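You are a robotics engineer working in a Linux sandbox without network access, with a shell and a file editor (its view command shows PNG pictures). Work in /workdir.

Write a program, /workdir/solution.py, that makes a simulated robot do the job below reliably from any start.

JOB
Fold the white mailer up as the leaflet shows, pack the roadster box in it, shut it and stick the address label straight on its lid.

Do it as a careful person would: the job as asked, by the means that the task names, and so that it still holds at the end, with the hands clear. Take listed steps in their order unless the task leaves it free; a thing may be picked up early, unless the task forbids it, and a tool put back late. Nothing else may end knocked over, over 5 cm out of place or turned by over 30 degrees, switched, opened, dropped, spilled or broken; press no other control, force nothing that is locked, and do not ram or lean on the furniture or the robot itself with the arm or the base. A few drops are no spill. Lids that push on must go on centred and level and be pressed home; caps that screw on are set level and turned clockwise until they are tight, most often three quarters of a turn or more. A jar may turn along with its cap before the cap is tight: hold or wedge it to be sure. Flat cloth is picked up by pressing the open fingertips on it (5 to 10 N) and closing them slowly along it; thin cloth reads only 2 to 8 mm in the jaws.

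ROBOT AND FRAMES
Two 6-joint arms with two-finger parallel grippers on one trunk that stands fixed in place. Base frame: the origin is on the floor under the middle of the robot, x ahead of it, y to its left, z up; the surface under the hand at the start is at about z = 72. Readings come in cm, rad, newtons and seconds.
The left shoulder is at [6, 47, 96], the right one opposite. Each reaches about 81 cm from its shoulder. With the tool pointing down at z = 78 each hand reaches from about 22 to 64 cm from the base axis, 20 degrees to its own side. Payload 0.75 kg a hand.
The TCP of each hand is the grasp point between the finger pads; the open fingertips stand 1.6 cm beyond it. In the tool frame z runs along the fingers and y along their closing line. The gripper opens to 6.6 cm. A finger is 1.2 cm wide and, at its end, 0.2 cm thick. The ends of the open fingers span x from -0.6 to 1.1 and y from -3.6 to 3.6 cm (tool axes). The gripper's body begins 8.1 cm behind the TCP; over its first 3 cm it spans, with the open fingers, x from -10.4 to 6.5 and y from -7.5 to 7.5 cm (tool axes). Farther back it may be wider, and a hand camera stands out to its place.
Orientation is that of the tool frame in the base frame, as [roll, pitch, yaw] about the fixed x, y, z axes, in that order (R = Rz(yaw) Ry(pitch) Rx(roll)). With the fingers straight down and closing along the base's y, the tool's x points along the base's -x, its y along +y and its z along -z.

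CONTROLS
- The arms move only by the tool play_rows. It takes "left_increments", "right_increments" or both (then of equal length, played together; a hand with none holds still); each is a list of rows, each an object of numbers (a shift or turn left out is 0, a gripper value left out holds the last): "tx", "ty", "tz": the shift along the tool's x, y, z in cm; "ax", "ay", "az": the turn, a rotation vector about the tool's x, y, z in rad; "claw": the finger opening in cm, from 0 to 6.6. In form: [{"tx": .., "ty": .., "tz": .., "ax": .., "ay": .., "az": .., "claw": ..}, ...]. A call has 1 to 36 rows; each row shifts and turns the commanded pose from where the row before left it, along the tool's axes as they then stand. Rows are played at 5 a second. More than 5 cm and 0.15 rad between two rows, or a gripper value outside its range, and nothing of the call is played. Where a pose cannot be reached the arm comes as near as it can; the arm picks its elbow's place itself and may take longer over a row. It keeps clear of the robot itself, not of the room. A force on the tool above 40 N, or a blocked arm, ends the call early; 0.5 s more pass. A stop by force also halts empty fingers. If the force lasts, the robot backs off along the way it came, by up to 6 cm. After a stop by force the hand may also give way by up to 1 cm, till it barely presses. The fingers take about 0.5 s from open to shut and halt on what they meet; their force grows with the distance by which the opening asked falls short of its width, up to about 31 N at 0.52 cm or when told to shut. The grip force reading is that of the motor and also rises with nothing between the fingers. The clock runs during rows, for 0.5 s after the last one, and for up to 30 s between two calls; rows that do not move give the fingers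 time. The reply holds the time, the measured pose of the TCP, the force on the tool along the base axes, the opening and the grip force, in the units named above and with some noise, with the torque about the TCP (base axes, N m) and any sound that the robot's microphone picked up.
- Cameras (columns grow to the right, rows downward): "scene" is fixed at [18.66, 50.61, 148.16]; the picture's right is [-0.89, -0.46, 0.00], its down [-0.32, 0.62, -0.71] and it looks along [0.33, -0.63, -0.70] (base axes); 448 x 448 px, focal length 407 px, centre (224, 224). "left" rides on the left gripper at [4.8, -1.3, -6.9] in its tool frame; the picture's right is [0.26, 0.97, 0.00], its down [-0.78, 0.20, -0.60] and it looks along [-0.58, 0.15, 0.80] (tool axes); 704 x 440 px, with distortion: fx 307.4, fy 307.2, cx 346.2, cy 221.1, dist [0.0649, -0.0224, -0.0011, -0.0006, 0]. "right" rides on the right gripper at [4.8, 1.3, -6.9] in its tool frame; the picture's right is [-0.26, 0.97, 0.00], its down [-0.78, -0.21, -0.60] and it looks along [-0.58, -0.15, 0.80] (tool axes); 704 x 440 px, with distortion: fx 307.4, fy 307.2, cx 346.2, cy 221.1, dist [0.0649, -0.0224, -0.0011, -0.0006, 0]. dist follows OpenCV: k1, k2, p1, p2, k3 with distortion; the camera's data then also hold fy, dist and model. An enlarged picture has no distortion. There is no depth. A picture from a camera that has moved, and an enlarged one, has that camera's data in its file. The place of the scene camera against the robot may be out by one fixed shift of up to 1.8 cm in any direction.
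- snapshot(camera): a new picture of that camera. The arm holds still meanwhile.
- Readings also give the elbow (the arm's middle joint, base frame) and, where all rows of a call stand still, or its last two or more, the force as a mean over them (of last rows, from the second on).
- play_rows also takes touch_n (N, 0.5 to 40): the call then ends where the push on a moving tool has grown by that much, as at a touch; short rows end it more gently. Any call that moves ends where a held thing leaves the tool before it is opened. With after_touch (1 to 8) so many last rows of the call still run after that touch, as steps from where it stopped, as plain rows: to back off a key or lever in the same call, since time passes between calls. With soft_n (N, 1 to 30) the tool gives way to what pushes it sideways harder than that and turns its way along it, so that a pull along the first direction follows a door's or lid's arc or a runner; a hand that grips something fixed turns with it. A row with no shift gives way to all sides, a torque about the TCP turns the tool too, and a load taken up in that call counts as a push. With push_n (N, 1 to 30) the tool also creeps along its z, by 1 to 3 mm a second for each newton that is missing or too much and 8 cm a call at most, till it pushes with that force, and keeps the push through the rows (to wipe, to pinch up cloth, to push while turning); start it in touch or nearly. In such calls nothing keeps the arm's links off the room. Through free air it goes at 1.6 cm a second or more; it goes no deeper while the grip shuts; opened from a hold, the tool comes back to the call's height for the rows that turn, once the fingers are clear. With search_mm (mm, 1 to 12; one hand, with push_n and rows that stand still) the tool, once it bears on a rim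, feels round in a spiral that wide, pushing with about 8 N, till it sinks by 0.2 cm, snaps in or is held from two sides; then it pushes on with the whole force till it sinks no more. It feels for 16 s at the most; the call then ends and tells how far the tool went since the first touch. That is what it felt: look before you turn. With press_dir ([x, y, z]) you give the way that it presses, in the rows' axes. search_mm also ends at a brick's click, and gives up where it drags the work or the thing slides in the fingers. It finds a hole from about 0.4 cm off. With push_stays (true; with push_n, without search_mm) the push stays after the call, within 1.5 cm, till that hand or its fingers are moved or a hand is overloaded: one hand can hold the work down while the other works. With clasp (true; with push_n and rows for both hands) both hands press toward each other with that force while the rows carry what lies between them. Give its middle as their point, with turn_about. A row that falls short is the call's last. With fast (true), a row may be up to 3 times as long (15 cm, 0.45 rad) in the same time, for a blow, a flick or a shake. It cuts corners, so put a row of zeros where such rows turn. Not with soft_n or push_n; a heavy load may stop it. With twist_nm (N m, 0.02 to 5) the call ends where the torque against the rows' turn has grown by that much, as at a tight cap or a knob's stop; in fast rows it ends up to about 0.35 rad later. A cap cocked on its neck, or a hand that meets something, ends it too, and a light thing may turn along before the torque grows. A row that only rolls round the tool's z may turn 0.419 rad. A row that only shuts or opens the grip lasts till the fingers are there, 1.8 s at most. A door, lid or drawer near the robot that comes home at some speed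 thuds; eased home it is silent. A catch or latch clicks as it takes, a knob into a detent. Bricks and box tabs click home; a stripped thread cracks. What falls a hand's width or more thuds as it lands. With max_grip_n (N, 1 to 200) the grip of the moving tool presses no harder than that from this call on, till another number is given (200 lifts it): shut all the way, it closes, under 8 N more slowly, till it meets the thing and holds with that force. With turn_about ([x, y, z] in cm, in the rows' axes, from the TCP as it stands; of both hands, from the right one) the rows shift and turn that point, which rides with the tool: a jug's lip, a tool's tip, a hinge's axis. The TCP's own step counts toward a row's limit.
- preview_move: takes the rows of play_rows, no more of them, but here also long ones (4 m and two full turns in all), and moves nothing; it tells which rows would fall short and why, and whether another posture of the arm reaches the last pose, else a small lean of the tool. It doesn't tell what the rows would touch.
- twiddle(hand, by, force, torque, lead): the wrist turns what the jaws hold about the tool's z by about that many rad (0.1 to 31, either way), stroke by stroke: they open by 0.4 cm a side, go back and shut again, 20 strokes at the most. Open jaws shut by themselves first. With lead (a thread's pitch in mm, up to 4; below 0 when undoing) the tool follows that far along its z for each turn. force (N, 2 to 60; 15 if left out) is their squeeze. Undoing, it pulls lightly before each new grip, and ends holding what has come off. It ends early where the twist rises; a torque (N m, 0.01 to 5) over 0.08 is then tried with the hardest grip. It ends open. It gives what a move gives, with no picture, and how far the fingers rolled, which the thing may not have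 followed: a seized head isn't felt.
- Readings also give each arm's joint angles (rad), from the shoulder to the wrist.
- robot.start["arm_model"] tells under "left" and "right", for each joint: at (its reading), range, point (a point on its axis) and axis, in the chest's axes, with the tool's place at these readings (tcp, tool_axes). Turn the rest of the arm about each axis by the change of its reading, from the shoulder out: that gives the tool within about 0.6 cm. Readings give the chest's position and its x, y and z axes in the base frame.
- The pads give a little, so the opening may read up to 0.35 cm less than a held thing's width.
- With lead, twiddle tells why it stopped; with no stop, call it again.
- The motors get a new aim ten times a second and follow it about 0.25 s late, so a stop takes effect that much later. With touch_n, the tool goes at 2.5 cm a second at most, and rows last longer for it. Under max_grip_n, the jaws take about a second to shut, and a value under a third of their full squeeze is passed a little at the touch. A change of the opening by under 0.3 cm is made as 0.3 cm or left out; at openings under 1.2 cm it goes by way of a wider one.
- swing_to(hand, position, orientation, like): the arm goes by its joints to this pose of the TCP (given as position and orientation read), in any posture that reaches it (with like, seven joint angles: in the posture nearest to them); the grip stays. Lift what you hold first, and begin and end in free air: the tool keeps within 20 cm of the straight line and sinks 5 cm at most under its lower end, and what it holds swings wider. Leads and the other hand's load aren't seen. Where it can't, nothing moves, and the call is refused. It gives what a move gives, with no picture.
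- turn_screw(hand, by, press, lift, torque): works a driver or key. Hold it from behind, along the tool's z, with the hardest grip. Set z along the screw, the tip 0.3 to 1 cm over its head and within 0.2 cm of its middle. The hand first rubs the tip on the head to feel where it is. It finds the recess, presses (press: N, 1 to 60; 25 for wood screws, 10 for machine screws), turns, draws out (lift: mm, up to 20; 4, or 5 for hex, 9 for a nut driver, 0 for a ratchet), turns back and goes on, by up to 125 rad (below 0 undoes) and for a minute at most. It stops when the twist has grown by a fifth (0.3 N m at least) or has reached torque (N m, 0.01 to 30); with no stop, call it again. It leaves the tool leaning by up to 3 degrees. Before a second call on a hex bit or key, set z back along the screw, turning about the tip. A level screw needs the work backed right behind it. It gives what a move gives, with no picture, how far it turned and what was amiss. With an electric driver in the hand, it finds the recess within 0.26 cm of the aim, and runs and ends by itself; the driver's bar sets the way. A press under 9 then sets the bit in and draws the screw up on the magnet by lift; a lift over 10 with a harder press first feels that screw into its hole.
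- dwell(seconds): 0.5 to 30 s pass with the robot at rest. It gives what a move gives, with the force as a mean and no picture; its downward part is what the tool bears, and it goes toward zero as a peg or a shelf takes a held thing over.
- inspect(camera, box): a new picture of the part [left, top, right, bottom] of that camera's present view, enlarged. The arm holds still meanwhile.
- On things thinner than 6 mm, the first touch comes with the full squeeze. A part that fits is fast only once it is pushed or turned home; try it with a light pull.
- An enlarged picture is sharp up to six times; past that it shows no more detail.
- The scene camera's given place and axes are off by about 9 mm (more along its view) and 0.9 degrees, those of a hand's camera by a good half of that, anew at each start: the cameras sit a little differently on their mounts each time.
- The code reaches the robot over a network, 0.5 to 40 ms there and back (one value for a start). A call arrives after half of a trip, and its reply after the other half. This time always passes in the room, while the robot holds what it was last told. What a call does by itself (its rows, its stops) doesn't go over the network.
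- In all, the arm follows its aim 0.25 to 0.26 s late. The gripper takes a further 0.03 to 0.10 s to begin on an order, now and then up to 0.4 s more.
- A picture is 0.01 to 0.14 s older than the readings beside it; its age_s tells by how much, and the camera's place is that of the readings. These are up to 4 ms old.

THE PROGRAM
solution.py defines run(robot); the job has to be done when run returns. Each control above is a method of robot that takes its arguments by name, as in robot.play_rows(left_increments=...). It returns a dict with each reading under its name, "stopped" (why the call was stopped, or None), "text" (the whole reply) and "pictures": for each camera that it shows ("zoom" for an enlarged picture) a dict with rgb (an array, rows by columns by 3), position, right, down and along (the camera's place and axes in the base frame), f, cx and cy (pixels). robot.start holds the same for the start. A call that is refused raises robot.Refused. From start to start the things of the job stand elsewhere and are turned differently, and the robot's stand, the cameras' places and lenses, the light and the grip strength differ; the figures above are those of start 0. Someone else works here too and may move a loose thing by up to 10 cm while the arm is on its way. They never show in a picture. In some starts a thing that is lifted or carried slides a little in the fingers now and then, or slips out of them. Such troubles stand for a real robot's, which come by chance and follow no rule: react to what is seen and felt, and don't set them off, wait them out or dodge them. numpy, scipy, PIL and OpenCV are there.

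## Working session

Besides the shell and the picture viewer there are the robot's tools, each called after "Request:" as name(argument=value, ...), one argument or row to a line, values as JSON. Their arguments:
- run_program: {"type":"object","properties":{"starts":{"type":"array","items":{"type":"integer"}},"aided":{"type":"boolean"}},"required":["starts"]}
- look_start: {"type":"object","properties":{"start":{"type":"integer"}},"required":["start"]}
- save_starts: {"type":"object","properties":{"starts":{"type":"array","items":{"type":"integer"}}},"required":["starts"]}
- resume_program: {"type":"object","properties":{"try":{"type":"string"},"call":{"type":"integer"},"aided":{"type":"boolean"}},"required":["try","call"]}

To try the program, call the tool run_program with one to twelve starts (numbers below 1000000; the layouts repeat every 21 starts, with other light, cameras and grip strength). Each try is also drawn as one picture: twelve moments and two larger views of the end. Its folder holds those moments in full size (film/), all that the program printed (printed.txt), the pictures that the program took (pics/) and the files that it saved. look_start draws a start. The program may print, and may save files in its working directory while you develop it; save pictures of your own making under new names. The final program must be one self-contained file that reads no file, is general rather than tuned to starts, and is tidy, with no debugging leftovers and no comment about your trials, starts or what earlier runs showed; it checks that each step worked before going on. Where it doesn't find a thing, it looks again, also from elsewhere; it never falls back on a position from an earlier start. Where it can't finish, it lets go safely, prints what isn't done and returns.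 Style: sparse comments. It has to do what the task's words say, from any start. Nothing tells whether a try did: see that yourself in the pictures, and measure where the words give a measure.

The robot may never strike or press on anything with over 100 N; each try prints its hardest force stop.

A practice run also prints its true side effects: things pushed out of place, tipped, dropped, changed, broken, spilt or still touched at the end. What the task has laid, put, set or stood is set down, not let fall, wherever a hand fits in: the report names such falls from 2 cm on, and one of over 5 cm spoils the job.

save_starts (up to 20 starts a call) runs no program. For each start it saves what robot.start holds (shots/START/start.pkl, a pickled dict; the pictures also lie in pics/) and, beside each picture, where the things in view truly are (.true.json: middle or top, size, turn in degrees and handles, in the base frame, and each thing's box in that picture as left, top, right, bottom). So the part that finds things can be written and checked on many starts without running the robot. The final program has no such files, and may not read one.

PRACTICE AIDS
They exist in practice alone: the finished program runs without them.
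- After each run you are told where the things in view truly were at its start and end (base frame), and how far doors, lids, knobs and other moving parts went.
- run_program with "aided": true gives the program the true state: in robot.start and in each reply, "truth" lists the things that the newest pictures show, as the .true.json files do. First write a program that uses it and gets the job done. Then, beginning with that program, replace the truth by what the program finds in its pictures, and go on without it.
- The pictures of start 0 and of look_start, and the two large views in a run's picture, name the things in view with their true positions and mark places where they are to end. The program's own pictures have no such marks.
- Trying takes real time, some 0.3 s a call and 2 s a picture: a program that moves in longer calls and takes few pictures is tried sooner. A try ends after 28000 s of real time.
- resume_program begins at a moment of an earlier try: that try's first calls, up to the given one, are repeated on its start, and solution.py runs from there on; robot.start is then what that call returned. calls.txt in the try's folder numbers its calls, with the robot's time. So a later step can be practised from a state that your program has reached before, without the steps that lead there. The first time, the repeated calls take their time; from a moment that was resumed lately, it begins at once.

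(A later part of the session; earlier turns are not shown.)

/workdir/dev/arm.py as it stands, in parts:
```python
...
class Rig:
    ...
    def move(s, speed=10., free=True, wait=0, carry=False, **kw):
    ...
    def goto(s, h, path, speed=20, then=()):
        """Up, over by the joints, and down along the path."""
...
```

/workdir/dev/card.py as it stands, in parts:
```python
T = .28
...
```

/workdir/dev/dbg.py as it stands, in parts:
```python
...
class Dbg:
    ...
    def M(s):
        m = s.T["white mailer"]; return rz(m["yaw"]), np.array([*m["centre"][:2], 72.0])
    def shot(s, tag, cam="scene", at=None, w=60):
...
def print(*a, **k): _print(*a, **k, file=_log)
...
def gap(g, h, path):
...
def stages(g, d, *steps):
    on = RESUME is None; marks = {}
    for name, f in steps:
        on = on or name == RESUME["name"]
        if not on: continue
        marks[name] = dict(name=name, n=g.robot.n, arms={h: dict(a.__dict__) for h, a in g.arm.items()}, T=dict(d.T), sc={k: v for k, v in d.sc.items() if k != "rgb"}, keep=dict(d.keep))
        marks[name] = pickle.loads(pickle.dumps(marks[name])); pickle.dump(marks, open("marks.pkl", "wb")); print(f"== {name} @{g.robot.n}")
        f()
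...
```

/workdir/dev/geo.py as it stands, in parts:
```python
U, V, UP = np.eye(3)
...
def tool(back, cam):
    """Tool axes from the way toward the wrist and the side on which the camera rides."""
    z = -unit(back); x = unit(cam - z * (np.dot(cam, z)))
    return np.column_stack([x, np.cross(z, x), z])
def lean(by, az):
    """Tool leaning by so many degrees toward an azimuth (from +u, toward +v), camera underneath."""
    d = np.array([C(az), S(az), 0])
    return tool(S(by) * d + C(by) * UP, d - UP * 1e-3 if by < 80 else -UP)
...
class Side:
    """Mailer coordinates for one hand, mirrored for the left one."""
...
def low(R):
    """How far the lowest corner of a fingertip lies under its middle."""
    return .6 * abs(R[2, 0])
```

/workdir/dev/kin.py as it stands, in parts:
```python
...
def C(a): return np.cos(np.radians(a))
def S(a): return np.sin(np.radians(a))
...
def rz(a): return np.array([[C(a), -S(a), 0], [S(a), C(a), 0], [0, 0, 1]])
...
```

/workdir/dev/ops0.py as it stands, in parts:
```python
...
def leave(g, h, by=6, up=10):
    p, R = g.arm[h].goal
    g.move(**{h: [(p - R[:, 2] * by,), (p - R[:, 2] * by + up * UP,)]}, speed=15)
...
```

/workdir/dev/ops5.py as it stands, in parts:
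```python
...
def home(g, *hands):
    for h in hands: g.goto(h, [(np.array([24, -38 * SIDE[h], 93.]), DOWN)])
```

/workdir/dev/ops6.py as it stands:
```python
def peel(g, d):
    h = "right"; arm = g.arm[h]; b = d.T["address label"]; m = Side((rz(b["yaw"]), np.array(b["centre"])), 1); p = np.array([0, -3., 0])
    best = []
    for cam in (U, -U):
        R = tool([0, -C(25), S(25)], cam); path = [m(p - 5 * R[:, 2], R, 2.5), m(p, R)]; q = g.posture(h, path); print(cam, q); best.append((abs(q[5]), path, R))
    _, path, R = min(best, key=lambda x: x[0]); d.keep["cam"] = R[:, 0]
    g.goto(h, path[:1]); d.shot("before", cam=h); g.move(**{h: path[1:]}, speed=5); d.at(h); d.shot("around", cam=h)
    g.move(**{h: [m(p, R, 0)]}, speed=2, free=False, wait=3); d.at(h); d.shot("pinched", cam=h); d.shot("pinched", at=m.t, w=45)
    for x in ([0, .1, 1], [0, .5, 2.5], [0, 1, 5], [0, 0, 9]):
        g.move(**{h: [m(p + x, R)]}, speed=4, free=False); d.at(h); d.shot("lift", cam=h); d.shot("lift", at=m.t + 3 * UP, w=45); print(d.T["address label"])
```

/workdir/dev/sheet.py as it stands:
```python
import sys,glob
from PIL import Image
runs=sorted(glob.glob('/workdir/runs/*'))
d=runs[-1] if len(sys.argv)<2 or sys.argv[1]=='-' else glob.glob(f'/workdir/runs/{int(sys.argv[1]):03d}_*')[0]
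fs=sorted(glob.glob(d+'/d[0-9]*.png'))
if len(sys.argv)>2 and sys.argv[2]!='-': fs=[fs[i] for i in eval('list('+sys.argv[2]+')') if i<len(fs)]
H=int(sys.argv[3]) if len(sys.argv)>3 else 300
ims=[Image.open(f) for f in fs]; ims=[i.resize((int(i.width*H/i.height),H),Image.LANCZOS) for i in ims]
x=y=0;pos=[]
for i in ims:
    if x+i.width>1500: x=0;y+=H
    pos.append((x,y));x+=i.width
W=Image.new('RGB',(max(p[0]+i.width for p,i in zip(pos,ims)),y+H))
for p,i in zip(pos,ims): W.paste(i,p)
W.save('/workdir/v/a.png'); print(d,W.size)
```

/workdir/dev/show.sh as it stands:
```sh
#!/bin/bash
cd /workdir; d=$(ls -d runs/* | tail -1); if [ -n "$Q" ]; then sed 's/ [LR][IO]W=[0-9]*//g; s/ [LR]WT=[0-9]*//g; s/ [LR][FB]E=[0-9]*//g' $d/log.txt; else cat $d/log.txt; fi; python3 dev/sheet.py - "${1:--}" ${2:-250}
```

Request:
resume_program(
  try="093_start8",
  call=385,
  aided=true,
)

```text
start 8: the program ran to its end; ended at 575 s after 21 calls; force stops 0; side effects: parcel label is still touched; picture: runs/094_start8/film.png
truly, at the start (base frame, cm): white mailer middle [37.9, -1.5, 72.1], turned -85.0 degrees; roadster box middle [53.6, 31.9, 73.7], turned 41.0 degrees; white mailer inside top [38.3, -1.5, 72.3], turned -85.0 degrees; address label middle [52.9, -34.6, 79.5], turned -79.0 degrees; white mailer left outer wall middle [36.9, 9.7, 72.1], turned to -0.0 degrees (shut 90.0, open 0.0); white mailer left wall top middle [36.6, 12.4, 72.1], turned to 0.0 degrees (shut 90.0, open 0.0); white mailer left front ear middle [29.4, 8.5, 72.1], turned to -0.0 degrees (shut 90.0, open 0.0); white mailer left inner wall middle [36.4, 15.1, 72.1], turned to 0.0 degrees (shut 90.0, open 0.0); white mailer left back ear middle [44.4, 9.9, 72.1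], turned to 0.0 degrees (shut 90.0, open 0.0); white mailer right front ear middle [31.3, -12.9, 72.1], turned to -0.0 degrees (shut 90.0, open 0.0); white mailer front wall middle [30.3, -2.2, 72.1], turned to 0.0 degrees (shut 90.0, open 0.0); white mailer right outer wall middle [38.9, -12.7, 72.1], turned to -0.0 degrees (shut 90.0, open 0.0); white mailer right wall top middle [39.1, -15.4, 72.1], turned to 0.0 degrees (shut 90.0, open 0.0); white mailer right inner wall middle [39.4, -18.1, 72.1], turned to 0.0 degrees (shut 90.0, open 0.0); white mailer back wall middle [45.5, -0.8, 72.1], turned to -0.0 degrees (shut 90.0, open 0.0); white mailer left lid wing middle [52.2, 9.2, 72.1], turned to 0.0 degrees (shut 90.0, open 0.0)
truly, at the end (base frame, cm): white mailer middle [34.1, 0.9, 72.1], turned -96.0 degrees; roadster box middle [33.4, 1.1, 74.0], turned -96.0 degrees; white mailer inside top [34.5, 0.9, 72.3], turned -96.0 degrees; address label middle [52.5, -34.6, 86.6], turned -78.0 degrees; label feeder middle [57.1, -33.7, 75.7], turned -79.0 degrees; blue t-shirt middle [61.3, -62.1, 75.2], its own corners (two of the hem, then the upper outer ends) [[53.4, -62.5, 72.1], [60.6, -61.7, 72.1], [66.2, -71.9, 72.1], [55.8, -54.4, 72.1]], the middle of its top edge [69.7, -64.3, 72.5], 21% lying open; white mailer right back ear middle [36.1, -7.9, 74.4], turned to 89.4 degrees (shut 90.0, open 0.0); white mailer right wall top middle [33.2, -7.6, 76.9], turned to 90.7 degrees (shut 90.0, open 0.0); white mailer right outer wall middle [33.1, -7.9, 74.6], turned to 89.4 degrees (shut 90.0, open 0.0); white mailer right inner wall middle [33.2, -7.2, 74.6], turned to 88.4 degrees (shut 90.0, open 0.0); white mailer right lid wing middle [33.3, -6.6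, 75.0], turned to 94.6 degrees (shut 90.0, open 0.0); white mailer left wall top middle [35.1, 9.4, 77.0], turned to 88.9 degrees (shut 90.0, open 0.0); mailer leaflet middle [79.8, -14.0, 85.3], turned -88.0 degrees; white mailer back wall middle [39.3, 0.3, 74.6], turned to 91.2 degrees (shut 90.0, open 0.0); white mailer lid middle [34.2, 0.9, 76.7], turned to 91.4 degrees (shut 90.0, open 0.0); white mailer front wall middle [28.9, 1.5, 74.5], turned to 89.3 degrees (shut 90.0, open 0.0)
truly, parts that move: white mailer left outer wall turns from 90 (shut) to 0 (open) degrees: -0 at the start, -0 to -0 on the way, -0 at the end; white mailer left wall top turns from 90 (shut) to 0 (open) degrees: 0 at the start, 0 to 88.9 on the way, 88.9 at the end; white mailer left front ear turns from 90 (shut) to 0 (open) degrees: -0 at the start, -0 to -0 on the way, -0 at the end; white mailer left inner wall turns from 90 (shut) to 0 (open) degrees: 0 at the start, 0 to 90.3 on the way, 90.3 at the end; white mailer left back ear turns from 90 (shut) to 0 (open) degrees: 0 at the start, 0 to 0 on the way, 0 at the end; white mailer right front ear turns from 90 (shut) to 0 (open) degrees: -0 at the start, -0 to -0 on the way, -0 at the end; white mailer front wall turns from 90 (shut) to 0 (open) degrees: 0 at the start, 0 to 89.5 on the way, 89.3 at the end; white mailer right outer wall turns from 90 (shut) to 0 (open) degrees: -0 at the start, -0 to 89.4 on the way, 89.4 at the end
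```

```bash
cd /workdir; Q=1 dev/show.sh - 280
```

```text
== end @385
[1. 0. 0.] [ 0.37  0.46  2.59  0.15 -1.06 -1.56]
[-1. -0. -0.] [ 0.34  0.46  2.59  0.13 -1.06  1.58]
[0] before: BW=91 LID=91 RLW=95 TF=88 M=[34.1, 0.9, 72.1] -96.0 t0
     r tip [34.29 19.46  7.41] err [ 0.07 -0.08 -0.09] F [ 0.3 -3.2  2.3] w 2.48
[1] around: BW=91 LID=91 RLW=95 M=[34.1, 0.9, 72.1] -96.0 t0
     r tip [34.18 19.84  8.01] err [-0.04  0.3   0.51] F [  4.7 -11.3  16.7] w 0.21
[2] pinched: BW=91 LID=91 RLW=95 M=[34.1, 0.9, 72.1] -96.0 t0
[3] pinched: BW=91 LID=91 RLW=95 M=[34.1, 0.9, 72.1] -96.0 t0
     r tip [34.34 19.71  8.58] err [0.15 0.08 0.08] F [-1.   1.5 -4.7] w 0.0
[4] lift: BW=91 LID=91 RLW=95 M=[34.1, 0.9, 72.1] -96.0 t0
[5] lift: BW=91 LID=91 RLW=95 M=[34.1, 0.9, 72.1] -96.0 t0
{'name': 'address label', 'centre': [53.1, -34.7, 80.1], 'size': [6.0, 8.0, 0.0], 'yaw': -78.0, 'tilt': 1, 'foot_top_z': [79.5, 80.7]}
     r tip [34.27 19.97  9.89] err [ 0.2  -0.05 -0.11] F [ 0.  -1.1 -4.8] w 0.0
[6] lift: BW=91 LID=91 RLW=95 M=[34.1, 0.9, 72.1] -96.0 t0
[7] lift: BW=91 LID=91 RLW=95 M=[34.1, 0.9, 72.1] -96.0 t0
{'name': 'address label', 'centre': [53.2, -34.6, 80.8], 'size': [6.0, 8.0, 0.0], 'yaw': -78.0, 'tilt': 17, 'foot_top_z': [79.5, 82.0]}
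     r tip [34.01 20.57 12.5 ] err [0.09 0.07 0.  ] F [ 1.  -1.2 -4.6] w 0.0
[8] lift: BW=91 LID=91 RLW=95 M=[34.1, 0.9, 72.1] -96.0 t0
[9] lift: BW=91 LID=91 RLW=95 M=[34.1, 0.9, 72.1] -96.0 t0
{'name': 'address label', 'centre': [53.6, -34.5, 82.7], 'size': [6.0, 8.0, 0.0], 'yaw': -78.0, 'tilt': 29, 'foot_top_z': [80.7, 84.6]}
     r tip [34.21 19.51 16.44] err [-0.01 -0.03 -0.06] F [-1.9  3.5 -4.4] w 0.0
[10] lift: BW=91 LID=91 RLW=95 M=[34.1, 0.9, 72.1] -96.0 t0
[11] lift: BW=91 LID=91 RLW=95 M=[34.1, 0.9, 72.1] -96.0 t0
{'name': 'address label', 'centre': [52.5, -34.6, 86.6], 'size': [6.0, 8.0, 0.0], 'yaw': -78.0, 'tilt': 30, 'foot_top_z': [84.6, 88.6]}
== stick @406
/workdir/runs/094_start8 (1456, 1120)
```

View /workdir/v/a.png

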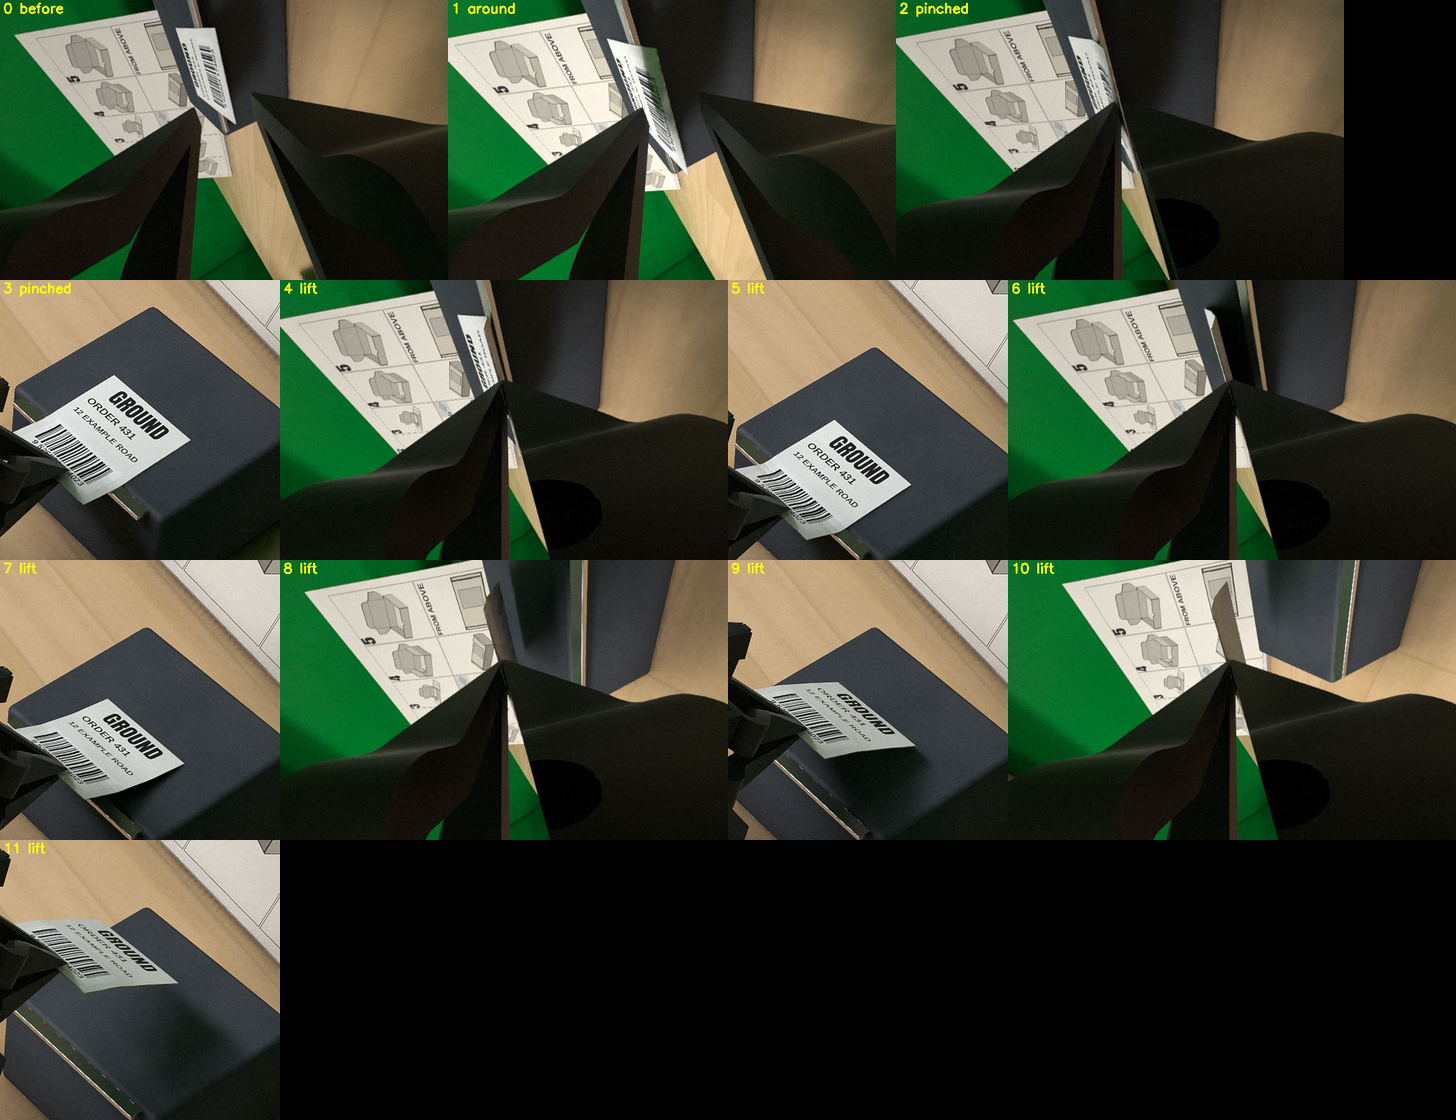

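```bash
cd /workdir/dev; cat >> ops6.py <<'E'
def shift(g, d, m, to):
    h = m.h; R = lean(20, 0); p = np.array([1, 0, 5 + low(R)]); n = Side(to, m.sign)
    g.goto(h, [m(p + 4 * UP, R, 6.6), m(p + .5 * UP, R)], 8)
    g.move(**{h: [m(p, R, None, -10 * UP)]}, speed=3, free=False); d.at(h)
    g.move(**{h: [n(p, R, None, -10 * UP)]}, speed=5, free=False); d.at(h)
    g.move(**{h: [n(p, R), n(p + 6 * UP, R)]}, speed=8, free=False); d.shot("shifted", cam=h)
def stick(g, d, m, o):
    h = m.h; R = tool([0, -C(28), S(28)], d.keep["cam"]); top = 5.0
    def at(a, w=0, lift=0): return m([2.1, 4.2 - 7.05 * C(a), top + 7.05 * S(a) + lift], R, w)
    def show(tag): d.at(h); d.shot(tag, cam=o.h); t = d.T["address label"]; M = d.M(); print("    label", M[0].T @ (t["centre"] - M[1]), t["yaw"], t["tilt"], t["foot_top_z"])
    Q = lean(45, 10); p = np.array([-2.1, 2.4, top + low(Q)])
    g.goto(o.h, [o(p + [8, 0, 9], Q, 0)])
    g.goto(h, [at(36, 0, 5), at(36, 0, .6)], 6); show("over"); print(gap(g, h, [at(4)]))
    for x in (at(36), at(25), at(14), at(6)): g.move(**{h: [x]}, speed=3, free=False); show("lay")
    path = [o(p + [1, 0, 2]), o(p + .3 * UP), o(p, None, None, -8 * UP)]; print(gap(g, o.h, path))
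    g.move(**{o.h: path}, speed=5, free=False); show("pressed")
    g.move(**{h: [m([2.1, -2.85, top + 1.2], R, 1.4)]}, speed=2, free=False, wait=2); show("open")
    g.move(**{h: [m([2.1, -5, top + 1.3], R)]}, speed=3, free=False); show("out")
    leave(g, h, 3, 6); show("gone"); home(g, h)
    for u, v in ((2.1, 0), (2.1, -3), (.1, -3), (4.1, -3), (4.1, 3.2), (.1, 3.2)):
        a = g.arm[o.h].goal[0]; q = np.array([-u, v, top + low(Q)])
        g.move(**{o.h: [(a + 1.5 * UP,), o(q + 1.5 * UP), o(q + .2 * UP), o(q, None, None, -8 * UP)]}, speed=6, free=False, wait=1); show("dab")
    leave(g, o.h, 8, 4); show("done"); home(g, o.h); d.shot("done", w=50)
E
cat > e18.py <<'E'
def go(g, d):
    L = lambda: Side(d.M(), -1); Rr = lambda: Side(d.M(), 1); g.high = 10
    stages(g, d, ("stick", lambda: shift(g, d, L(), (rz(-90), np.array([39, 0, 72.])))), ("lay", lambda: stick(g, d, Rr(), L())), ("fin", lambda: 0))
E
cd ..; FROM=94:stick dev/mk.sh ops0.py ops1.py ops2.py ops3.py ops4.py ops5.py ops6.py e18.py
```

```text
try 094_start8 call 406
```

Request:
resume_program(
  try="094_start8",
  call=406,
  aided=true,
)

```text
start 8: the program crashed; ended at 590 s after 14 calls; force stops 0; side effects: parcel label is still touched; picture: runs/095_start8/film.png
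truly, at the start (base frame, cm): white mailer middle [37.9, -1.5, 72.1], turned -85.0 degrees; roadster box middle [53.6, 31.9, 73.7], turned 41.0 degrees; white mailer inside top [38.3, -1.5, 72.3], turned -85.0 degrees; address label middle [52.9, -34.6, 79.5], turned -79.0 degrees; white mailer left outer wall middle [36.9, 9.7, 72.1], turned to -0.0 degrees (shut 90.0, open 0.0); white mailer left wall top middle [36.6, 12.4, 72.1], turned to 0.0 degrees (shut 90.0, open 0.0); white mailer left front ear middle [29.4, 8.5, 72.1], turned to -0.0 degrees (shut 90.0, open 0.0); white mailer left inner wall middle [36.4, 15.1, 72.1], turned to 0.0 degrees (shut 90.0, open 0.0); white mailer left back ear middle [44.4, 9.9, 72.1], turned to 0.0 degrees (shut 90.0, open 0.0); white mailer right front ear middle [31.3, -12.9, 72.1], turned to -0.0 degrees (shut 90.0, open 0.0); white mailer front wall middle [30.3, -2.2, 72.1], turned to 0.0 degrees (shut 90.0, open 0.0); white mailer right outer wall middle [38.9, -12.7, 72.1], turned to -0.0 degrees (shut 90.0, open 0.0); white mailer right wall top middle [39.1, -15.4, 72.1], turned to 0.0 degrees (shut 90.0, open 0.0); white mailer right inner wall middle [39.4, -18.1, 72.1], turned to 0.0 degrees (shut 90.0, open 0.0); white mailer back wall middle [45.5, -0.8, 72.1], turned to -0.0 degrees (shut 90.0, open 0.0); white mailer left lid wing middle [52.2, 9.2, 72.1], turned to 0.0 degrees (shut 90.0, open 0.0)
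truly, at the end (base frame, cm): white mailer inside top [39.2, -0.2, 72.3], turned -92.0 degrees; address label middle [52.7, -34.7, 95.0], turned -78.0 degrees; white mailer left wall top middle [39.2, 8.3, 77.0], turned to 88.9 degrees (shut 90.0, open 0.0); white mailer lid middle [38.9, -0.2, 76.7], turned to 91.5 degrees (shut 90.0, open 0.0); white mailer front wall middle [33.6, 0.0, 74.5], turned to 89.4 degrees (shut 90.0, open 0.0); white mailer tuck flap middle [33.9, 0.0, 74.4], turned to 87.9 degrees (shut 90.0, open 0.0); white mailer back wall middle [44.0, -0.4, 74.6], turned to 91.1 degrees (shut 90.0, open 0.0); white mailer right wall top middle [38.5, -8.7, 76.9], turned to 90.7 degrees (shut 90.0, open 0.0); white mailer right lid wing middle [38.5, -7.7, 75.0], turned to 94.6 degrees (shut 90.0, open 0.0); white mailer right inner wall middle [38.5, -8.3, 74.6], turned to 88.4 degrees (shut 90.0, open 0.0); white mailer right outer wall middle [38.5, -9.0, 74.6], turned to 89.4 degrees (shut 90.0, open 0.0); label feeder middle [57.1, -33.7, 75.7], turned -79.0 degrees; blue t-shirt middle [61.3, -62.1, 75.2], its own corners (two of the hem, then the upper outer ends) [[53.4, -62.5, 72.1], [60.6, -61.7, 72.1], [66.2, -71.9, 72.1], [55.8, -54.4, 72.1]], the middle of its top edge [69.7, -64.3, 72.5], 21% lying open; mailer leaflet middle [79.8, -14.0, 85.3], turned -88.0 degrees
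truly, parts that move: white mailer left outer wall turns from 90 (shut) to 0 (open) degrees: -0 at the start, -0 to 89.4 on the way, 89.4 at the end; white mailer left wall top turns from 90 (shut) to 0 (open) degrees: 0 at the start, 0 to 88.9 on the way, 88.9 at the end; white mailer left front ear turns from 90 (shut) to 0 (open) degrees: -0 at the start, -0 to -0 on the way, -0 at the end; white mailer left inner wall turns from 90 (shut) to 0 (open) degrees: 0 at the start, 0 to 0 on the way, 0 at the end; white mailer left back ear turns from 90 (shut) to 0 (open) degrees: 0 at the start, 0 to 0 on the way, 0 at the end; white mailer right front ear turns from 90 (shut) to 0 (open) degrees: -0 at the start, -0 to -0 on the way, -0 at the end; white mailer front wall turns from 90 (shut) to 0 (open) degrees: 0 at the start, 0 to 89.4 on the way, 89.4 at the end; white mailer right outer wall turns from 90 (shut) to 0 (open) degrees: -0 at the start, -0 to 89.4 on the way, 89.4 at the end
Traceback (most recent call last):
  File "solution.py", line 355, in run
    try: go(g, d)
         ~~^^^^^^
  File "solution.py", line 868, in go
    stages(g, d, ("stick", lambda: shift(g, d, L(), (rz(-90), np.array([39, 0, 72.])))), ("lay", lambda: stick(g, d, Rr(), L())), ("fin", lambda: 0))
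    ~~~~~~^^^^^^^^^^^^^^^^^^^^^^^^^^^^^^^^^^^^^^^^^^^^^^^^^^^^^^^^^^^^^^^^^^^^^^^^^^^^^^^^^^^^^^^^^^^^^^^^^^^^^^^^^^^^^^^^^^^^^^^^^^^^^^^^^^^^^^^^^^^
  File "solution.py", line 349, in stages
    f()
    ~^^
  File "solution.py", line 868, in <lambda>
    stages(g, d, ("stick", lambda: shift(g, d, L(), (rz(-90), np.array([39, 0, 72.])))), ("lay", lambda: stick(g, d, Rr(), L())), ("fin", lambda: 0))
                                                                                                         ~~~~~^^^^^^^^^^^^^^^^^
  File "solution.py", line 855, in stick
    g.goto(h, [at(36, 0, 5), at(36, 0, .6)], 6); show("over"); print(gap(g, h, [at(4)]))
    ~~~~~~^^^^^^^^^^^^^^^^^^^^^^^^^^^^^^^^^^^^^
  File "solution.py", line 179, in goto
    s.swing_joints(h, Q[-1])
    ~~~~~~~~~~~~~~^^^^^^^^^^
  File "solution.py", line 210, in swing_joints
    r = s.took(s.robot.swing_to(hand=h, position=cmd[0].tolist(), orientation=Rot.from_matrix(cmd[1]).as_euler("xyz").tolist(), like=np.insert(qc, 2, 0).tolist()))
               ~~~~~~~~~~~~~~~~^^^^^^^^^^^^^^^^^^^^^^^^^^^^^^^^^^^^^^^^^^^^^^^^^^^^^^^^^^^^^^^^^^^^^^^^^^^^^^^^^^^^^^^^^^^^^^^^^^^^^^^^^^^^^^^^^^^^^^^^^^^^^^^^^^^
  File "solution.py", line 337, in call
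    r = getattr(s.r, k)(**kw); s.n += 1
Refused: it found no way there; nothing moved
```

```bash
cd /workdir; Q=1 dev/show.sh - 230
```

```text
== stick @406
     l tip [-1.17 -0.02  5.15] err [-0.17 -0.02 -0.05] F [-2.3  0.2 15.3] w 6.54
     l tip [-0.4   4.45  5.18] err [ 0.21 -0.41 -0.02] F [-4.5 -9.5 11.1] w 6.51
[0] shifted: BW=91 FW=89 LID=92 RLW=95 TF=88
== lay @414
/workdir/runs/095_start8 (368, 230)
```

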